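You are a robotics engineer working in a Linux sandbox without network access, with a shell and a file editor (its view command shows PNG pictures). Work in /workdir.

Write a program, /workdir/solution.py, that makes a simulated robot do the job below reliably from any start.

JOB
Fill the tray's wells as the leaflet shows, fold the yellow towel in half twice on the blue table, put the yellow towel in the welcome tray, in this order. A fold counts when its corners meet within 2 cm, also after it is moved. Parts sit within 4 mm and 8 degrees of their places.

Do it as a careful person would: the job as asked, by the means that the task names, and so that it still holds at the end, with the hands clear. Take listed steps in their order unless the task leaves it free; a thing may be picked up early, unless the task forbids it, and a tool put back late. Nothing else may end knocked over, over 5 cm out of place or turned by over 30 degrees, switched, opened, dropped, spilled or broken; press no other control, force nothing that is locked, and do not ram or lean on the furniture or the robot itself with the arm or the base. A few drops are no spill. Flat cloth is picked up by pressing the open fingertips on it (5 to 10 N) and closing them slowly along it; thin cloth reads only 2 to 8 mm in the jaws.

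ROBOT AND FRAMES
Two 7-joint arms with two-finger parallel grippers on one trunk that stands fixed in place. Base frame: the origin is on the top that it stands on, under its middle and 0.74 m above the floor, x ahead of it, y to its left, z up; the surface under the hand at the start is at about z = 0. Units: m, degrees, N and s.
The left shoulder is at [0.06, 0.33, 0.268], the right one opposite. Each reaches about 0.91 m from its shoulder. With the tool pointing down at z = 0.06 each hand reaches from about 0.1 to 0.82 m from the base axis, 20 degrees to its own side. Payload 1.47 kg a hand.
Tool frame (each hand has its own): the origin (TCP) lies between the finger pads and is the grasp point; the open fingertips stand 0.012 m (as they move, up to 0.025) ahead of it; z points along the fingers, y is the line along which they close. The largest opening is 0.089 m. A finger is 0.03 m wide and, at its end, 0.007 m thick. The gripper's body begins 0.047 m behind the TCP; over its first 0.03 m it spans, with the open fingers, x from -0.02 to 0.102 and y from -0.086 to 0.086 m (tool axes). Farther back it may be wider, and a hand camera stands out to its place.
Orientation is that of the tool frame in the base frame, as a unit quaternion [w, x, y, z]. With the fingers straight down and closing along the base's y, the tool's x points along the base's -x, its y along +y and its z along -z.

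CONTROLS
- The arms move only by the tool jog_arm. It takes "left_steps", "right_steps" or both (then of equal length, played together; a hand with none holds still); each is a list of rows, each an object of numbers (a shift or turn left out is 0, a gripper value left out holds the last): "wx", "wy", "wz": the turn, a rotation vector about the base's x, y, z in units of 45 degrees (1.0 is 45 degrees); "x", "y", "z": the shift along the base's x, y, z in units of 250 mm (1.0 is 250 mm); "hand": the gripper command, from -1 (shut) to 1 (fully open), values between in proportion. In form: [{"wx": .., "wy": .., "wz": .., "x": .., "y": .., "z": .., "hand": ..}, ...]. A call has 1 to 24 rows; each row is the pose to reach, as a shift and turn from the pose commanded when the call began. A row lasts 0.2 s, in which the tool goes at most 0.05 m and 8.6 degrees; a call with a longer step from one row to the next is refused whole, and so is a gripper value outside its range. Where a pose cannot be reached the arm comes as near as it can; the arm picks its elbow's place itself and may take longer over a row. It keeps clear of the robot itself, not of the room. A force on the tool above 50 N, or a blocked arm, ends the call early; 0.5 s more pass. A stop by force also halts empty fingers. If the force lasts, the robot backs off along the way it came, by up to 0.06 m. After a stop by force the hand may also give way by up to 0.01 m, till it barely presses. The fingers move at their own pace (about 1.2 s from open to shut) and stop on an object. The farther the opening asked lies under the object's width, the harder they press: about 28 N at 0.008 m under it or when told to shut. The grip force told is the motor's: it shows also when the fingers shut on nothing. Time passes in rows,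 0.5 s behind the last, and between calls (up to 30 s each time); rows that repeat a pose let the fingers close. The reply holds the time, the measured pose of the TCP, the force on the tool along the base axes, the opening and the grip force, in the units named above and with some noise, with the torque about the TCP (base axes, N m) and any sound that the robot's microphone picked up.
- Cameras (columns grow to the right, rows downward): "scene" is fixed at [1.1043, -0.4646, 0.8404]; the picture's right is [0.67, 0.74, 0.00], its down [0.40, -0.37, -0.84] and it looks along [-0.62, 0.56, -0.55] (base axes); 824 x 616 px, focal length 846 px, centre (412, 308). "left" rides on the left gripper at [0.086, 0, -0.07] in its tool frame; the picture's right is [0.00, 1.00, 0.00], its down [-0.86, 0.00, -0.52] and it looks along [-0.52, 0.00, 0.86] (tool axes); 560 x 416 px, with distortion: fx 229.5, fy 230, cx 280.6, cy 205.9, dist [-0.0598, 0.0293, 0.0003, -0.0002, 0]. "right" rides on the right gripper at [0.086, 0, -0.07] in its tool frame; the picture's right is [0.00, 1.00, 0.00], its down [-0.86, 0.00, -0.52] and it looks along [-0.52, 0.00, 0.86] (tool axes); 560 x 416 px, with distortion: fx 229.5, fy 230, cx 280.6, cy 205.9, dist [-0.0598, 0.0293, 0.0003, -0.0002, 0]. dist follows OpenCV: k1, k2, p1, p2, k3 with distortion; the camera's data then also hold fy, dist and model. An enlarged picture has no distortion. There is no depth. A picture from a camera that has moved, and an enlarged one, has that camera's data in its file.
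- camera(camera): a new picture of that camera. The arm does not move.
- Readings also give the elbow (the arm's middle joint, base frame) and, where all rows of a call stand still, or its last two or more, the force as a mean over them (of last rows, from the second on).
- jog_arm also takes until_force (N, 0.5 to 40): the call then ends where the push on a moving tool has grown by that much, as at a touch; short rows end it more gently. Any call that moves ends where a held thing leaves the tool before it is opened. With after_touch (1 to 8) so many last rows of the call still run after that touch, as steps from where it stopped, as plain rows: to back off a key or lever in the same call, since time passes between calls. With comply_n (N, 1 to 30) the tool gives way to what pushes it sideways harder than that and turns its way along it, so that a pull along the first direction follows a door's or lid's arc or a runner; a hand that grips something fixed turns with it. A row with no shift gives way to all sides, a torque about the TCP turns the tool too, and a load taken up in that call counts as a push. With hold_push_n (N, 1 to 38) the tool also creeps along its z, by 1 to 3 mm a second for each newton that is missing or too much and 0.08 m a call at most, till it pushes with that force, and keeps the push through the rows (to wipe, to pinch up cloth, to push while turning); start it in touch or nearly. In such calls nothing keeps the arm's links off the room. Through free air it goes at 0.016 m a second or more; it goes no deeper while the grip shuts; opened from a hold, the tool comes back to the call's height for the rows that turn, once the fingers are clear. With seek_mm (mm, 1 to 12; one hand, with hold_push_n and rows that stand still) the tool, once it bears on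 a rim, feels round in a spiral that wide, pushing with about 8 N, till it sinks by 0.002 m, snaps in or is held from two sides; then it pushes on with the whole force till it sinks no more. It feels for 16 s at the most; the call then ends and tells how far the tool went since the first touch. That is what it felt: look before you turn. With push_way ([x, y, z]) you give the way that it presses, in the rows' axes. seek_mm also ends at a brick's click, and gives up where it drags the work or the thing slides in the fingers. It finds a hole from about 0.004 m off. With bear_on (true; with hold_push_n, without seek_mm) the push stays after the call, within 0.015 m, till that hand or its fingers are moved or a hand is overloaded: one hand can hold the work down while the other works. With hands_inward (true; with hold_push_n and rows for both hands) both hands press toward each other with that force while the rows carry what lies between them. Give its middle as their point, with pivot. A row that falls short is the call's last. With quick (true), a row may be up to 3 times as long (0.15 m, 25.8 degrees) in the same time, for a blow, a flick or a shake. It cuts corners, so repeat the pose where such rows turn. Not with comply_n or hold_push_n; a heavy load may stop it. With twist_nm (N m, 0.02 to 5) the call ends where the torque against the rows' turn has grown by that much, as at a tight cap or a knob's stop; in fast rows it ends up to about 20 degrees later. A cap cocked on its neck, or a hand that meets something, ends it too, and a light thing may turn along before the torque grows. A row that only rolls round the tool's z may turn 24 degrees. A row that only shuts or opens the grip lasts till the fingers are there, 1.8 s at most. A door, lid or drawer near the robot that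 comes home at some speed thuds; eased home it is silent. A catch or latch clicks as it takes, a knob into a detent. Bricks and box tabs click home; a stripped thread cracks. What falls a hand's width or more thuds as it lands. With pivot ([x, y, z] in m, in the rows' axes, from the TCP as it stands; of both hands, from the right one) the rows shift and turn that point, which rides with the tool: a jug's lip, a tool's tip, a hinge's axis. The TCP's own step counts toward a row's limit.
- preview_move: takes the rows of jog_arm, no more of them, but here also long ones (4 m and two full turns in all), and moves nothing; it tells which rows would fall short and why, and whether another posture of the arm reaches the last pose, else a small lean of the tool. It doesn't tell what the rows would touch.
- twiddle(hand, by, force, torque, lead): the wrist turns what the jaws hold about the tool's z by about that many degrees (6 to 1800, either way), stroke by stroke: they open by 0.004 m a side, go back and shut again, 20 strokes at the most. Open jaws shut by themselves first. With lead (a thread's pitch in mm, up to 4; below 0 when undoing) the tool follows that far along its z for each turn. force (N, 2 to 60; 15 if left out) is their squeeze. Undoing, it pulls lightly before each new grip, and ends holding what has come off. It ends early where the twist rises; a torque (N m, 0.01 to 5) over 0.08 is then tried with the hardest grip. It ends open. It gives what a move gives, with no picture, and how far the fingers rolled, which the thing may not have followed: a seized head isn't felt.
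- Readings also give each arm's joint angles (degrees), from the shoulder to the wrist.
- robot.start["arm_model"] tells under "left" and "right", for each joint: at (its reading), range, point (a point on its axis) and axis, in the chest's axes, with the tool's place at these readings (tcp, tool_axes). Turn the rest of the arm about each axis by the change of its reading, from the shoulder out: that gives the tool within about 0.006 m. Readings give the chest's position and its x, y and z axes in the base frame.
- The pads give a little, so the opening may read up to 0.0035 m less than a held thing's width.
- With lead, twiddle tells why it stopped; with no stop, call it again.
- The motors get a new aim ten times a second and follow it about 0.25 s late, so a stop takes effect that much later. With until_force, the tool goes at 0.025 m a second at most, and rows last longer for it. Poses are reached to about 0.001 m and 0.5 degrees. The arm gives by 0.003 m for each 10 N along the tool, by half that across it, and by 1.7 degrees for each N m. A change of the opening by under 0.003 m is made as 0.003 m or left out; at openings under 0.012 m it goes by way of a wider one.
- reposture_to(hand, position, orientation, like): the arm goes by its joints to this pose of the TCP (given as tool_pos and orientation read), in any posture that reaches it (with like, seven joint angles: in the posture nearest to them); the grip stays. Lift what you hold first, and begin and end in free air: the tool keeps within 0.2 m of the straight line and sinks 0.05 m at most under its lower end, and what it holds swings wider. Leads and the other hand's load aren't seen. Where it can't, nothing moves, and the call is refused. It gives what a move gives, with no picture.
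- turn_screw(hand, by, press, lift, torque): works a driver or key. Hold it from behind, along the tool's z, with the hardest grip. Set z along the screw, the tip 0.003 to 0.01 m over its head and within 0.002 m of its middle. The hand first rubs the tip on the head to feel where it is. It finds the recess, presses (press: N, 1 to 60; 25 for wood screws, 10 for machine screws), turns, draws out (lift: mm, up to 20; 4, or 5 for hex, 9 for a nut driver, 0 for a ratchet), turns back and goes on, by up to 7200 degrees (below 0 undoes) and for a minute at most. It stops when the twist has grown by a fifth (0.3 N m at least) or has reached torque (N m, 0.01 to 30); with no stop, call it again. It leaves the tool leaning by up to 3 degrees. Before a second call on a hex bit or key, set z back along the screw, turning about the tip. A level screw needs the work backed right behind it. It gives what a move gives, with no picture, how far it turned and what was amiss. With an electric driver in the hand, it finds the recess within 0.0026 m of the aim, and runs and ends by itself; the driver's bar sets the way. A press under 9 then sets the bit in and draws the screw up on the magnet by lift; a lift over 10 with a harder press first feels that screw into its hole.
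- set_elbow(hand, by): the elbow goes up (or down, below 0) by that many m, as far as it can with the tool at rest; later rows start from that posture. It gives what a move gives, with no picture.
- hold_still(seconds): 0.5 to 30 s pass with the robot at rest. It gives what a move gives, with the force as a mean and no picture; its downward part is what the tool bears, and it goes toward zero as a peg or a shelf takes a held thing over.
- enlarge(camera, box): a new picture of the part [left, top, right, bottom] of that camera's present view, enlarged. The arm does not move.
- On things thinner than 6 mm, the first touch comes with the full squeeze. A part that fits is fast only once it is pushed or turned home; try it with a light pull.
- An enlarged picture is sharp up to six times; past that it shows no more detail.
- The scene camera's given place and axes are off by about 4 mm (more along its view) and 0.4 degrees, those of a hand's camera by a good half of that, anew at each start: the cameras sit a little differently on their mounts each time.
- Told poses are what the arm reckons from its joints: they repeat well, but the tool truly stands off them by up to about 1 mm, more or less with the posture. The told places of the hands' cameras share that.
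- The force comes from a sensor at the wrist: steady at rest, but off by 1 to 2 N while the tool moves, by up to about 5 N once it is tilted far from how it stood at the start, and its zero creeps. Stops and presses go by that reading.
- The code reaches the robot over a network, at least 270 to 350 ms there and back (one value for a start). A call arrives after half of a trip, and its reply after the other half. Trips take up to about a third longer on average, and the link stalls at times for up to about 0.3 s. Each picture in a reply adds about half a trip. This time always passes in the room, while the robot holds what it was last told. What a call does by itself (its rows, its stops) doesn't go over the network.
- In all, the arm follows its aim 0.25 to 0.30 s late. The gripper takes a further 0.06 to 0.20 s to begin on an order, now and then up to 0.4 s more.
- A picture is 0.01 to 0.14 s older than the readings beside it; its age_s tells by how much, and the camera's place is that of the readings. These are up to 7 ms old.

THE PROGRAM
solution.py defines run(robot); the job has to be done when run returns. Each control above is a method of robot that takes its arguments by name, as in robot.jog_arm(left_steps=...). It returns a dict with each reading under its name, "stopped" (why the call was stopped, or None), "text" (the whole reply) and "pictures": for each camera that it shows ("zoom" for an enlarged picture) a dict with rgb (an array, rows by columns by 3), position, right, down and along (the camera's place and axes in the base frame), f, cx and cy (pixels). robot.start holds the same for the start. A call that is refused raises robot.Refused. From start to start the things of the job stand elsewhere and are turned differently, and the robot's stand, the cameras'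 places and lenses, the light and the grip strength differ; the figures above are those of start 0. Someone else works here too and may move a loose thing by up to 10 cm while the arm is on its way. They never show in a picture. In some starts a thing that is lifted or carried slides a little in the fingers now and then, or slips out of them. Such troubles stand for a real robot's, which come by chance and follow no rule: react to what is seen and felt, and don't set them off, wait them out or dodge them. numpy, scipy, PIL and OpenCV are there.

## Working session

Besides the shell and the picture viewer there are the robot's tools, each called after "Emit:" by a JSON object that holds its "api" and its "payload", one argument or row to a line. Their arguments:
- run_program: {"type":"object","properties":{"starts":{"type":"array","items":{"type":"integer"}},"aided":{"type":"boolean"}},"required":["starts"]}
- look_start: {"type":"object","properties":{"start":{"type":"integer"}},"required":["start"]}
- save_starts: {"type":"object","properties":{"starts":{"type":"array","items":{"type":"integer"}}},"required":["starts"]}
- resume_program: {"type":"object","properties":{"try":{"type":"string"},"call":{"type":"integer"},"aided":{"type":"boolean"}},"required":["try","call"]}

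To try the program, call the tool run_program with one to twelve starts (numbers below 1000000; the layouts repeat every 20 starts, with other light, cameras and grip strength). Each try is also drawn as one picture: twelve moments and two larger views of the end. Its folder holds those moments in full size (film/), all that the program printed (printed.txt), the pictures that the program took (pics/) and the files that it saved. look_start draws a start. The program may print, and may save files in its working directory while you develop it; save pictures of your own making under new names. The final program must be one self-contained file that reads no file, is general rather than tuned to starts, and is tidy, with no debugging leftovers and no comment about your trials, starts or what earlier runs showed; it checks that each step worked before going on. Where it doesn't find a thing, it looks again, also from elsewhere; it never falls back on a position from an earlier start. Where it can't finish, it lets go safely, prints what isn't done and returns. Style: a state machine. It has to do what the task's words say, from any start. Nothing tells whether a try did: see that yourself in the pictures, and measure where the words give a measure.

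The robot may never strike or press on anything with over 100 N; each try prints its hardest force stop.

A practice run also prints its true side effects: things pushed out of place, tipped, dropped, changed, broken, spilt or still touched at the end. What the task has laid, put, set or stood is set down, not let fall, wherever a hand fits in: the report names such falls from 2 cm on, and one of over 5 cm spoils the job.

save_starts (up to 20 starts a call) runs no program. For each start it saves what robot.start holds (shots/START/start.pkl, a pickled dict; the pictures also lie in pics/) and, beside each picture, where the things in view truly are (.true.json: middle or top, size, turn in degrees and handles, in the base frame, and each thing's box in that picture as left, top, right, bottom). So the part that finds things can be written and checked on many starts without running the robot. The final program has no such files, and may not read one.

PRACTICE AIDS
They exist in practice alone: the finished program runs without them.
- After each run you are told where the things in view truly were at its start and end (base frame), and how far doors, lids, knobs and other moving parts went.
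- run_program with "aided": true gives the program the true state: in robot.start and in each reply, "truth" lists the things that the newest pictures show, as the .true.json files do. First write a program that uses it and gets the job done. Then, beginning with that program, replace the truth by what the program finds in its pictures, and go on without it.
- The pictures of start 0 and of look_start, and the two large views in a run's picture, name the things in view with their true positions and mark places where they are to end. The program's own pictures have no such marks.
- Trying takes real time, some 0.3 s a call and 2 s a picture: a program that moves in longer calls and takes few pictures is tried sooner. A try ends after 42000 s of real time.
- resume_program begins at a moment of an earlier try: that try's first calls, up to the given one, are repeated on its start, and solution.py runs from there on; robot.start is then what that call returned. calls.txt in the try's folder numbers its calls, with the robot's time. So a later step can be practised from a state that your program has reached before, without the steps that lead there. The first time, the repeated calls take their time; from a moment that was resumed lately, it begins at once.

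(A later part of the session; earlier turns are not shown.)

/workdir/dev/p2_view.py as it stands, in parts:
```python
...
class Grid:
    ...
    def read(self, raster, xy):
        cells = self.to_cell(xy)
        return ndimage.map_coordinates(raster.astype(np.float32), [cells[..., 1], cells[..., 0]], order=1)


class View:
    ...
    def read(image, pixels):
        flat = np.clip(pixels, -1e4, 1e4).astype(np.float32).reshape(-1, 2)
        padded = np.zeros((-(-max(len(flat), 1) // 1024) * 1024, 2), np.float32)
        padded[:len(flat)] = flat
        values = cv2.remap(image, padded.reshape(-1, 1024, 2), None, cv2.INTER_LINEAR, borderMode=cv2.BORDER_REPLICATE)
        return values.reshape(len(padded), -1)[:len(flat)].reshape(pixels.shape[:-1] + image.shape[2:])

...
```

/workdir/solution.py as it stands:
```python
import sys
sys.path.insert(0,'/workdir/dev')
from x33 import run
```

```bash
cd /workdir/dev; python3 build.py spy; python3 -c "import ast;ast.parse(open('/workdir/solution.py').read())"; cp /workdir/solution.py bak/solution_064.py; df -h /workdir | tail -1; cat p7_towel.py
```

```text
lines 2820 unused [] longest 136
dups set()
/dev/vda        252G  1.8G   80G   3% /
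from p6_parts import *
#<
# ----------------------------------------------------------------------------
# Taking hold of cloth
# ----------------------------------------------------------------------------

HOLDS_CLOTH = 0.0015         # the least opening that cloth leaves in the jaws
ONE_LAYER = 0.0082           # the most that a single layer leaves

# The inner fingertip stays on the anchor while the outer one comes `inward` and rolls the cloth up against it.
# R: the tool's orientation; opening, closed: before and after; step: how much higher the inner fingertip stands
Pinch = namedtuple("Pinch", "anchor inward R opening closed step")


def pinch_pose(pinch, opening, height, lean=0.0):
    """The tool's pose with the inner fingertip at this height over the anchor; it leans its fingers inward."""
    lean += np.degrees(np.arctan2(pinch.step, max(opening, 0.03)))
    R = turn(lean * np.cross(at(pinch.inward, 0.0), UP)) @ pinch.R
    inner = np.sign(R[:2, 1] @ pinch.inward)
    return Pose(at(pinch.anchor, height) - R @ [0.0, inner * opening / 2, tip_reach(opening)], R)


def pinch_path(pinch, then=()):
    hover = pinch_pose(pinch, pinch.opening, 0.08)
    return [hover] + polyline([hover, pinch_pose(pinch, pinch.opening, 0.005), pinch_pose(pinch, pinch.closed, 0.005), *then])


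def forward_of(along):
    """The direction square to this one that points away from the robot."""
    return left_of(along) * -np.sign(along[1])


def corner_pinch(outline, tip, inward, pitch, opening=0.045):
    spot = outline.pinch_spot(tip, inward, opening)
    return Pinch(spot + opening / 2 * inward, inward, downward(heading(forward_of(inward)), pitch), opening, 0.005, 0.0)


class ClothHands:
    """Pinching cloth up from the table and laying it down again."""

    def __init__(self, body):
        self.body = body

    def holding(self):
        return [hand for hand in HANDS if HOLDS_CLOTH <= self.body.opening(hand) < 0.028]

    def check(self, hands):
        for hand in hands:
            if hand not in self.holding():
                raise Setback(f"the {hand} hand has lost the towel")

    def touch(self, pinches, force):
        for hand in pinches:
            here = self.body.pose(hand)
            self.body.move({hand: Pose(at(here.p, 0.008), here.R)}, step=0.005, until_force=force)

    def play(self, rows, openings, **options):
        """Plays rows in which the jaws move along with the hands."""
        steps = {hand + "_steps": [{**row, "hand": self.body.grip_value(opening)} for row, opening in zip(rows[hand], openings[hand])]
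                 for hand in rows}
        stopped = self.body.call("jog_arm", **steps, **options)["stopped"]
        if stopped:
            raise Setback(stopped.split(";")[0])

    def stroke(self, pinches, shares, depth=0.0, **options):
        """Takes the jaws through these shares of their stroke, with the inner fingertips at rest."""
        rows, openings = {}, {}
        for hand, pinch in pinches.items():
            openings[hand] = pinch.closed + np.array(shares) * (pinch.opening - pinch.closed)
            rows[hand] = self.body.rows(hand, [pinch_pose(pinch, opening, -depth) for opening in openings[hand]],
                                        here=pinch_pose(pinch, openings[hand][0], 0.0))
            if "hold_push_n" in options:
                openings[hand] = np.array(shares) * pinch.opening
                rows[hand] = [{**row, "z": 0.7 * row["z"]} for row in rows[hand]]
        self.play(rows, openings, **options)

    def take(self, pinches, free_down_to=0.035):
        """Presses the open fingertips on the cloth and closes them along it."""
        self.body.move({hand: pinch_pose(pinch, pinch.opening, free_down_to) for hand, pinch in pinches.items()})
        self.touch(pinches, 5)
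        rows = 1 + round(max(pinch.opening for pinch in pinches.values()) / 0.012)
        self.stroke(pinches, [1.0, *np.linspace(1.0, 0.0, rows), 0.0, 0.0], hold_push_n=8)

    def unroll(self, pinches, depth=0.0015):
        """Presses the fingertips on the cloth and opens them along it, which draws a pleat flat."""
        self.touch(pinches, 3)
        self.stroke(pinches, np.linspace(0.0, 1.0, 7), depth)

    def smooth(self, pinches):
        self.body.move({hand: pinch_pose(pinch, pinch.closed, 0.04) for hand, pinch in pinches.items()},
                       max(pinch.closed for pinch in pinches.values()))
        self.unroll(pinches)

    def close_on_end(self, grip):
        """Closes the jaws while the lower fingertip lifts the packet's end off the table's edge."""
        stations = np.linspace((*UNDER_THE_END[-1], grip.opening), (*GRIPPING, grip.closed), 9)
        rows = self.body.rows("left", [lower_tip_at(grip, *station) for station in stations[1:]])
        self.play({"left": rows}, {"left": stations[1:, 3]})
        self.body.grip(["left"], 0.0)
        self.check(["left"])

    def follow(self, stations):
        """Carries the cloth through these poses, both hands in step if there are two."""
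        self.body.jog({hand: [station[hand] for station in stations] for hand in stations[0]}, step=0.04)
        self.check(stations[0])

    def rise(self, hands, shift):
        self.body.move({hand: self.body.shifted(hand, shift) for hand in hands})


# ----------------------------------------------------------------------------
# States: the towel
# ----------------------------------------------------------------------------

FORWARD, LEFTWARD = np.eye(2)
# (x, z, pitch) of both hands: from hanging in front of the table, back over its edge and down
HANGING = (0.57, 0.34, 0.0)
HALF_LAID = [(0.57, 0.28, 0.0), (0.45, 0.23, 0.0), (0.36, 0.17, -6.0), (0.29, 0.13, -10.0)]
LAID = [(0.305, 0.12, -14.0), (0.255, 0.045, -20.0)]
# (y toward the hand's own side, z, pitch) of one hand: up over the table's far side, then back and down
TRAIL = [(-0.15, 0.36, 10.0), (-0.25, 0.57, 42.0), (-0.19, 0.51, 30.0), (0.0, 0.31, 5.0), (0.27, 0.05, 0.0)]
STAGGER = 0.006              # the upper hem is laid so far to the left, since the second fold pushes it back out
LANDING = 0.0205             # the strip's end is let go so far short of the other end, over which it then falls
SHEAR = 0.003                # and so far behind it, since the way into the tray shifts the upper layers toward the hems
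CARRY_HEIGHT = 0.4           # the packet hangs clear of the parts from here
OVERHANG = 0.033             # how far the packet's open end is slid over the table's edge
# (x from the table's edge, z, lean) of the lower fingertip: round that end and up under it
UNDER_THE_END = [(0.052, 0.07, 25.0), (0.052, 0.0, 30.0), (0.046, -0.022, 38.0), (0.01, -0.032, 50.0), (0.008, 0.003, 48.0)]
GRIPPING = (-0.022, 0.03, 25.0)
LAYING_LEAN = 42.0
PEELING = [(-0.04, 0.08, 35.0), (-0.12, 0.19, 15.0), (-0.15, 0.27, 0.0), (-0.15, CARRY_HEIGHT - 0.025, 0.0)]


def lower_tip_at(grip, out, z, lean, opening=None):
    """The pose of the hand that holds the packet's end, by its lower fingertip; it leans back from the packet."""
    return pinch_pose(grip._replace(anchor=grip.anchor + out * grip.inward), opening or grip.closed, z, -lean)


def reaching_under(grip):
    return [lower_tip_at(grip, *station, grip.opening) for station in UNDER_THE_END]


def peeling_off(grip):
    return [lower_tip_at(grip, *station) for station in (GRIPPING, *PEELING)]


def over_corner(corner, ahead):
    return Pose(at(corner - 0.015 * ahead, 0.11), downward(heading(ahead)))


class TowelStates:
    """The states that spread the towel, fold it twice and put it into the tray."""

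    def __init__(self, body, scene):
        self.body, self.scene = body, scene
        self.cloth = ClothHands(body)
        self.outline = None
        self.choice = None       # the corners to take and the hands' pitches there
        self.drawn_by = None     # the hand that has just drawn the towel out
        self.hangs = 0           # how often it was hung out since
        self.misses = 0          # the tips in a row by which it could not be drawn out
        self.ends = None         # the front corners (left, right) of the folded towel
        self.packet = None       # the twice folded towel, its axis toward the open end
        self.hem_side = 1.0      # 1 if its hems lie to the left of that axis, -1 if to the right
        self.front = TABLE_FRONT
        self.checkpoint = State.VIEW_TOWEL       # the state that looks at the towel anew after a setback
        self.tries = Counter()

    @property
    def centre(self):
        """The y about which the towel is worked, clear of the tray."""
        corners = placed(self.scene.tray, [at(TRAY_HALF * signs, 0.0) for signs in itertools.product((-1, 1), repeat=2)])
        return float(np.clip(corners[:, 1].min() - 0.36, -0.06, 0.0))

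    @property
    def bed(self):
        """The middle of the tray's compartment for the towel."""
        return placed(self.scene.tray, [BED_MIDDLE, 0.0, 0.0])[:2]

    def abreast(self, half_span, x, z, pitch):
        return {hand: lookout(self.centre + SIDE[hand] * half_span, x, z, pitch=pitch) for hand in HANDS}

    def go_both(self, plans, opening):
        self.body.side_by_side = True
        self.body.travel(plans, opening)

    def overview(self):
        """Finds the towel's outline from over the working place and, if it is not there, from farther along the table."""
        self.go_both({hand: [pose] for hand, pose in self.abreast(0.17, 0.45, 0.33, -15.0).items()}, 0.045)
        views = [self.scene.look(hand) for hand in HANDS]
        self.outline = Outline(views)
        for hand, pose in (("left", PARKED["left"]), ("right", lookout(-0.36))):
            if self.outline.area < 0.008 or SIDE[hand] * self.outline.middle[1] > 0.38:
                self.body.side_by_side = False
                views += filter(None, [self.scene.look_from(hand, pose)])
                self.outline = Outline(views)
        if self.outline.area < 0.008:
            raise GiveUp("the towel is not on the table")
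        return self.outline

    def close_up(self, hand, spot, level=0.004):
        return Outline([self.scene.look(hand)], around(spot), level)

    def view_towel(self):
        """Hangs the towel out by a long hem if one shows, else by its diagonal once that is drawn out."""
        self.checkpoint, self.packet = State.VIEW_TOWEL, None
        outline = self.overview()
        if (np.abs(placed(inverse(self.scene.tray), at(outline.core, 0.0))[:2]) < TRAY_HALF).all():
            return State.LIFT_OUT
        for left, right, flat in long_hems(outline, 0.095 if self.hangs == 1 else 0.045):
            lies_open = flat and outline.area > 0.095
            if self.hangs < (7 if lies_open else 4) and self.choose(left, right):
                return State.FIRST_FOLD if lies_open else State.SPREAD
        left, right = outline.farthest(LEFTWARD), outline.farthest(-LEFTWARD)
        if self.drawn_by and np.linalg.norm(left - right) > 0.49 and self.choose(left, right):
            return State.SPREAD
        return State.DRAW_OUT

    def start_over(self):
        """The towel is folded badly and has to be shaken out again."""
        self.hangs = 4
        return State.VIEW_TOWEL

    def choose(self, left, right):
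        """Chooses these tips for the two hands. True if they can take them."""
        tips, along = {"left": left, "right": right}, unit(left - right)
        pitches = {hand: self.pitch_for(hand, tips[hand], -SIDE[hand] * along, alone=False) for hand in HANDS}
        self.choice = tips, pitches
        return None not in pitches.values()

    def trail_path(self, hand):
        spots = [np.array([0.37, SIDE[hand] * max(SIDE[hand] * self.centre + y, -0.25), z]) for y, z, _ in TRAIL]
        stations = [Pose(spot, downward(azimuth(hand, spot), pitch)) for spot, (_, _, pitch) in zip(spots, TRAIL)]
        return stations[:1] + polyline(stations)

    def corner_path(self, hand, pinch, alone):
        """The way down to a pinch and up again; for one hand alone, on through drawing the towel out."""
        path = pinch_path(pinch, [pinch_pose(pinch, pinch.closed, 0.18 if alone else 0.1)])
        trail = self.trail_path(hand)
        return path + arc(hand, path[-1], trail[0]) + trail if alone else path

    def pitch_for(self, hand, tip, inward, alone):
        self.body.side_by_side = not alone
        for pitch in (0.0, -15.0, 15.0):
            pinch = corner_pinch(self.outline, tip, inward, pitch)
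            room = hand_room(pinch_pose(pinch, pinch.opening, 0.005), pinch.opening, self.scene.pillars(None, False))
            if room > 0.0 and self.body.can_do(hand, self.corner_path(hand, pinch, alone)):
                return pitch
        return None

    def take_corners(self, tips, pitches, inwards, one_layer):
        """Pinches the towel at these tips, each after a close look."""
        body = self.body
        pinches = {hand: corner_pinch(self.outline, tips[hand], inwards[hand], pitches[hand]) for hand in tips}
        body.travel({hand: self.corner_path(hand, pinch, alone=len(tips) == 1) for hand, pinch in pinches.items()}, 0.045)
        todo, openings = list(tips), dict.fromkeys(tips, 0.045)
        for attempt in range(4):
            for hand in todo:
                near = self.close_up(hand, tips[hand])
                corner = near.corner_near(tips[hand], 0.03)
                if not near.real.any() or np.linalg.norm(near.points[near.real] - tips[hand], axis=1).min() > 0.035:
                    raise Setback("the towel no longer lies as it did")
                pinches[hand] = corner_pinch(near, corner.p if corner else tips[hand], inwards[hand], pitches[hand], openings[hand])
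            self.cloth.take({hand: pinches[hand] for hand in todo})
            doubled = [hand for hand in todo if one_layer and body.opening(hand) > ONE_LAYER and attempt < 2]
            todo = [hand for hand in todo if hand not in self.cloth.holding() or hand in doubled]
            if not todo:
                return
            for hand in todo:
                openings[hand] += -0.008 if hand in doubled else 0.007
                if hand in doubled:
                    self.cloth.unroll({hand: pinches[hand]})
                body.grip([hand], openings[hand])
            body.move({hand: pinch_path(pinches[hand])[0] for hand in todo})
        raise Setback("the towel's corner could not be pinched")

    def draw_towel_out(self):
        """Lifts the towel by one tip, so that it falls open, and draws it out along the table."""
        outline = self.outline
        tips = ([outline.farthest(-SIDE[self.drawn_by] * LEFTWARD)] if self.drawn_by else []) + outline.tips()
        self.misses += 1
        for tip in np.roll(tips, 1 - self.misses, 0):
            inward = unit(outline.middle - tip + 1e-6 * LEFTWARD)
            for hand in HANDS if tip[1] > outline.middle[1] else HANDS[::-1]:
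                pitch = self.pitch_for(hand, tip, inward, alone=True)
< truncated lines 289-400 >
...ok(hand), floor + layers * LAYER
        corner = Outline([view], around(spot), (floor + top) / 2).corner_near(spot, 0.035)
        if corner is None:
            return None, None
        zoom = self.scene.enlarged(hand, view, at(corner.p + 0.008 * sum(corner.sides), top))
        return corner, corner_spread(zoom, corner, floor, top)

    def too_far_apart(self, spread, limit, step):
        """Whether the corners call for folding anew. After two such rounds the fold is kept, and that is said."""
        print(f"After {step} the corners lie about {100 * spread:.1f} cm apart.")
        self.tries[step] += spread > limit
        if spread > limit and self.tries[step] > 2:
            print("Not done as asked: folding anew has not brought them closer.")
            return False
        return spread > limit

    def look_again(self, state):
        """The folded towel's corner is not where it was: it is measured anew, and every third time folded anew."""
        self.tries[state] += 1
        return state if self.tries[state] % 3 else self.start_over()

    def make_second_fold(self):
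        """Scoops one end of the strip up and turns it over on to the other end."""
        body = self.body
        body.side_by_side = False
        for hand in HANDS:
            pinch, path = self.second_fold_plan(hand)
            if body.can_do(hand, pinch_path(pinch, path)):
                break
        else:
            return self.start_over()
        self.scene.park(OTHER[hand])
        body.travel({hand: pinch_path(pinch, path)}, pinch.opening)
        start = self.ends[OTHER[hand]]
        if self.close_up(hand, start, 0.006).corner_near(start, 0.012) is None:
            return self.look_again(State.CHECK_STRIP)
        self.cloth.take({hand: pinch})
        self.cloth.check([hand])
        self.cloth.follow([{hand: pose} for pose in path])
        body.grip([hand], 0.04)
        self.cloth.rise([hand], at(0.07 * pinch.inward, 0.04))
        self.packet = Rectangle(self.ends[hand] - TOWEL_LENGTH / 4 * pinch.inward - TOWEL_WIDTH / 4 * forward_of(pinch.inward),
                                pinch.inward, TOWEL_LENGTH / 2, TOWEL_WIDTH / 2, 1.0)
        self.hem_side = -np.sign(pinch.inward[1])
        return State.CHECK_PACKET

    def second_fold_plan(self, hand):
        start, end = self.ends[OTHER[hand]], self.ends[hand] - SHEAR * FORWARD
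        length, along = np.linalg.norm(end - start), unit(end - start)
        ahead = forward_of(along)
        start, R = start - 0.055 * ahead, downward(heading(ahead))
        stations = [(0.07, 0.08, 10), (0.13, 0.16, 25), (0.52 * length, 0.215, 40), (0.72 * length, 0.18, 48),
                    (length - LANDING - 0.035, 0.11, 48), (length - LANDING, 0.045, 48)]
        path = [Pose(at(start + way * along, z), turn(lean * np.cross(UP, at(along, 0.0))) @ R) for way, z, lean in stations]
        return Pinch(start + 0.056 * along, along, R, 0.06, 0.011, 0.004), path

    def measure_packet(self, level):
        """Finds the twice folded towel from above, near where it was. True if it has its size."""
        measured = False
        for yaw in (0.0, azimuth("left", self.packet.middle), 90.0):
            middle = self.packet.middle
            view = self.scene.look_from("left", Pose(at(middle + 0.03 * direction(yaw), 0.245), downward(yaw, -9.0)))
            outline = Outline([view] if view else [], around(middle, 0.5), level)
            found = rectangle_of(outline)
            if found.measures(TOWEL_LENGTH / 2, TOWEL_WIDTH / 2):
                self.packet, measured = found._replace(along=found.along * np.sign(found.along @ self.packet.along)), True
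                if outline.real.mean() > 0.97:
                    break
        return measured

    def packet_is_untidy(self, floor, limit, step):
        """Looks at the packet's four corners from just outside them. True if it has to be folded anew."""
        body, packet = self.body, self.packet
        hem = self.hem_side * left_of(packet.along)
        spot, outward = packet.corner(packet.along, hem), unit(packet.along + hem)
        for yaw in heading(outward) + np.array([0.0, 45.0, -45.0, 90.0, -90.0, 135.0, -135.0, 180.0]):
            pose = Pose(at(spot + 0.05 * outward - CAMERA_IN_TOOL[0] * direction(yaw), floor + 0.115), downward(yaw))
            path = [raised(pose, 0.1)] + line(raised(pose, 0.1), pose)
            if self.has_room([pose], body.opening("left")) and body.can_do("left", path):
                body.travel({"left": path})
                body.move({"left": pose})
                _, spread = self.inspect_corner("left", spot, floor, 4)
                body.move({"left": path[0]})
                if spread is not None:
                    return self.too_far_apart(spread, limit, step)
        print(f"After {step} the corners could not be seen from close by.")
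        return False

    def all_as_planned(self):
        """Whether a new picture shows the packet and the table's edge where they are taken to be."""
        view = self.scene.look("left")
        front = table_front(view, self.packet.middle[1])
        if front and abs(front - self.front) > 0.012:
            self.front = front
            return False
        return Outline([view], around(self.packet.middle, 0.4), 0.012).fills(self.packet)

    def check_packet(self):
        self.checkpoint = State.CHECK_PACKET
        if not self.measure_packet(2 * LAYER):
            return self.start_over()
        if abs(self.packet.corner(self.packet.along, 0.0)[0] - self.front - OVERHANG) < 0.008 and self.packet.along[0] > 0.99:
            return State.STOW
        return self.start_over() if self.packet_is_untidy(0.0, 0.017, "the second fold") else State.SLIDE

    def slide_packet(self):
        """Presses on the packet's middle, turns its open end to the front and slides that over the table's edge."""
        body, packet = self.body, self.packet
        goal = np.array([self.front + OVERHANG - packet.length / 2, self.centre + 0.17])
        for side in (90.0, -90.0):
            start = Pose(at(packet.middle, 0.055), downward(heading(packet.along) + side))
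            end = Pose(at(goal, 0.055), downward(side))
            path = [raised(start, 0.08)] + polyline([raised(start, 0.08), start, end, raised(end, 0.08)])
            if body.can_do("left", path):
                break
        else:
            return self.start_over()
        body.travel({"left": path}, 0.085)
        if not self.all_as_planned():
            return self.look_again(State.CHECK_PACKET)
        body.move({"left": start})
        self.cloth.touch(["left"], 3)
        here = body.pose("left")
        body.jog({"left": line(here, Pose(at(goal, here.p[2]), end.R), rows=20)}, hold_push_n=4)
        self.cloth.rise(["left"], 0.1 * UP)
        self.packet = packet._replace(middle=goal, along=FORWARD)
        return State.CHECK_PACKET

    def has_room(self, path, opening):
        return min(hand_room(tool, opening, self.scene.pillars(None, False)) for tool in path) > 0.0

    def layings(self, grip, ahead=0.06):
        """Ways to lay the held packet into the tray, closed end first, as paths that begin with a view of the tray."""
        tray, hang, paths = self.scene.tray, self.packet.length - 0.028, []
        taut = [(0.013 - hang, hang + 0.04), (0.013 - hang, hang - 0.02), (-0.5 * hang, 0.62 * hang), (-0.04, 0.07), (0.0, 0.028)]
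        stations = [(-0.6 * hang, CARRY_HEIGHT - 0.06, LAYING_LEAN / 2)] + [(out, z, LAYING_LEAN) for out, z in taut]
        for way in (tray.R[:2, 1], -tray.R[:2, 1]):
            R = turn([0.0, 0.0, heading(way) - heading(grip.inward)]) @ grip.R
            laid = grip._replace(anchor=self.bed + (self.packet.length / 2 - 0.04) * way, inward=way, R=R)
            path = [Pose(at(tray.p + ahead * R[:, 0], CARRY_HEIGHT), R)] + [lower_tip_at(laid, *station) for station in stations]
            if self.has_room(path, 0.04) and self.body.can_do("left", [path[0]] + polyline(path)):
                paths.append(path)
        return paths

    def come_to_end(self):
        """Takes the left hand to the packet's end, if possible in a posture that lasts for the whole carry.

        Returns the grip and the laying that it is fit for.
        """
        anchor, options = np.array([self.front, self.packet.corner(self.packet.along, 0.0)[1]]), []
        for side in (90.0, -90.0):
            grip = Pinch(anchor, FORWARD, downward(side), FULL_OPENING, 0.01, 0.0)
            stations = reaching_under(grip) + peeling_off(grip)
            taking = stations[:1] + polyline(stations)
            for laying in self.layings(grip):
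                options.insert(0, (grip, laying, taking + arc("left", taking[-1], laying[0]) + polyline(laying)))
                options.append((grip, laying, taking))
        for grip, laying, way in options:
            with contextlib.suppress(OutOfReach):
                if self.body.can_do("left", way):
                    self.body.travel({"left": way}, grip.opening)
                    return grip, laying
        raise OutOfReach("the left hand cannot take the folded towel to the tray")

    def come_over_tray(self, grip, laying):
        """Takes the hanging packet over the tray, wherever that now is. Returns the path that lays it."""
        scene = self.scene
        for ahead in (0.14, -0.02, 0.06, 0.14, 0.06):
            planned_for, seen, facing = scene.tray, False, -laying[0].R[:, 0]
            with contextlib.suppress(OutOfReach):
                self.body.travel({"left": [laying[0]] + polyline(laying)})
                seen, facing = scene.see_tray(scene.look("left")), -facing
            self.cloth.check(["left"])
            if seen and apart(scene.tray, planned_for) < 0.015:
                return [compose(scene.tray, compose(inverse(planned_for), pose)) for pose in laying[1:]]
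            options = self.layings(grip, 0.06 if seen else ahead)
            if not options:
                break
            laying = max(options, key=lambda option: option[0].R[:, 0] @ facing)
        raise Setback("the towel could not be brought over the tray")

    def stow_packet(self):
        """Takes the packet's overhanging end by its faces, carries it hanging and lays it into the tray."""
        body = self.body
        grip, laying = self.come_to_end()
        if not self.all_as_planned():
            return self.look_again(State.CHECK_PACKET)
        body.jog({"left": reaching_under(grip)[1:]}, step=0.015)
        self.cloth.close_on_end(grip)
        self.cloth.follow([{"left": pose} for pose in peeling_off(grip)[1:]])
        path = self.come_over_tray(grip, laying)
        self.cloth.follow([{"left": pose} for pose in path])
        outward = unit(-path[-1].R[:2, 2])
        body.grip(["left"], 0.04)
        body.jog({"left": [body.shifted("left", at(0.028 * outward, z)) for z in (0.03, 0.12)]}, step=0.02)
        self.packet = self.packet._replace(middle=self.bed, along=outward)
        return State.CHECK_STOWED

    def check_stowed(self):
        """Makes sure that the towel lies in its compartment, still folded."""
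        self.checkpoint = State.CHECK_STOWED
        if (not self.measure_packet(TRAY_FLOOR + 2 * LAYER) or np.linalg.norm(self.packet.middle - self.bed) > 0.04
                or self.packet_is_untidy(TRAY_FLOOR, 0.0195, "the way into the tray")):
            return self.start_over()
        self.scene.stowed = True
        return State.CHECK_WELLS

    def recover(self):
        """After a setback: what is still held of the towel is laid on the table, and the hands rise."""
        body = self.body
        body.call("hold_still", seconds=0.5)
        high = [hand for hand in self.cloth.holding() if body.pose(hand).p[2] > 0.08]
        if len(high) == 2:
            return self.lay_back(apart(body.pose("left"), body.pose("right")) / 2 - 0.005, HALF_LAID[2:-1] + LAID)
        free = [hand for hand in HANDS if hand not in high]
        body.grip(free, 0.05)
        low = [hand for hand in free if body.pose(hand).p[2] < 0.12]
        if low:
            self.cloth.rise(low, 0.09 * UP)
        body.side_by_side = False
        for hand in high:
            self.scene.park(OTHER[hand])
            return self.trail(hand)
        return self.checkpoint if self.checkpoint is State.VIEW_TOWEL else self.look_again(self.checkpoint)


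# ----------------------------------------------------------------------------
# The state machine
# ----------------------------------------------------------------------------

MOST_VISITS = {State.VIEW_TOWEL: 60, State.RECOVER: 40}


class Job:
    """Runs the states till the job is done or cannot be."""

    def __init__(self, robot, start):
        self.body = Body(robot)
        self.scene = Scene(self.body, start)
        self.parts = PartStates(self.body, self.scene)
        self.towel = TowelStates(self.body, self.scene)
        self.stage = self.parts
        self.visits = Counter()

    def step(self, state):
        self.visits[state] += 1
        if self.visits[state] > MOST_VISITS.get(state, 150):
            raise GiveUp(f"the step {state.name} was tried too often")
        if state is not State.RECOVER:
            self.stage = self.parts if hasattr(self.parts, state.value) else self.towel
        try:
            return getattr(self.stage, state.value)()
        except Setback as setback:
            print(f"{state.name}: {setback}")
            if state is State.RECOVER:
                self.let_go()
            return State.RECOVER

    def let_go(self):
        """Lowers what the hands hold till it rests on the table, opens them and lifts them clear."""
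        body = self.body
        held = {hand: body.pose(hand) for hand in HANDS if body.grip_force(hand) > 5.0}
        with contextlib.suppress(Setback):
            if held:
                body.move({hand: Pose(np.array([min(pose.p[0], 0.4), pose.p[1], 0.04]), pose.R) for hand, pose in held.items()},
                          until_force=3)
        for hand in HANDS:
            with contextlib.suppress(Setback):
                body.grip([hand], body.opening(hand) + 0.02)
                body.move({hand: body.shifted(hand, max(0.0, 0.16 - body.pose(hand).p[2]) * UP)})

    def not_done(self):
        return ([f"the {part.name} is not in its well" for part in self.scene.empty()]
                + ["the towel is not folded twice"] * (self.towel.packet is None)
                + ["the towel is not in the tray"] * (not self.scene.stowed))

    def run(self):
        state = State.SURVEY
        try:
            while state is not State.DONE:
                state = self.step(state)
        except GiveUp as reason:
            self.let_go()
            print(f"Stopped, since {reason}. Not done: {'; '.join(self.not_done())}.")
        else:
            print("The wells are filled, and the towel lies folded in the tray.")


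def run(robot):
    Job(robot, robot.start).run()
```

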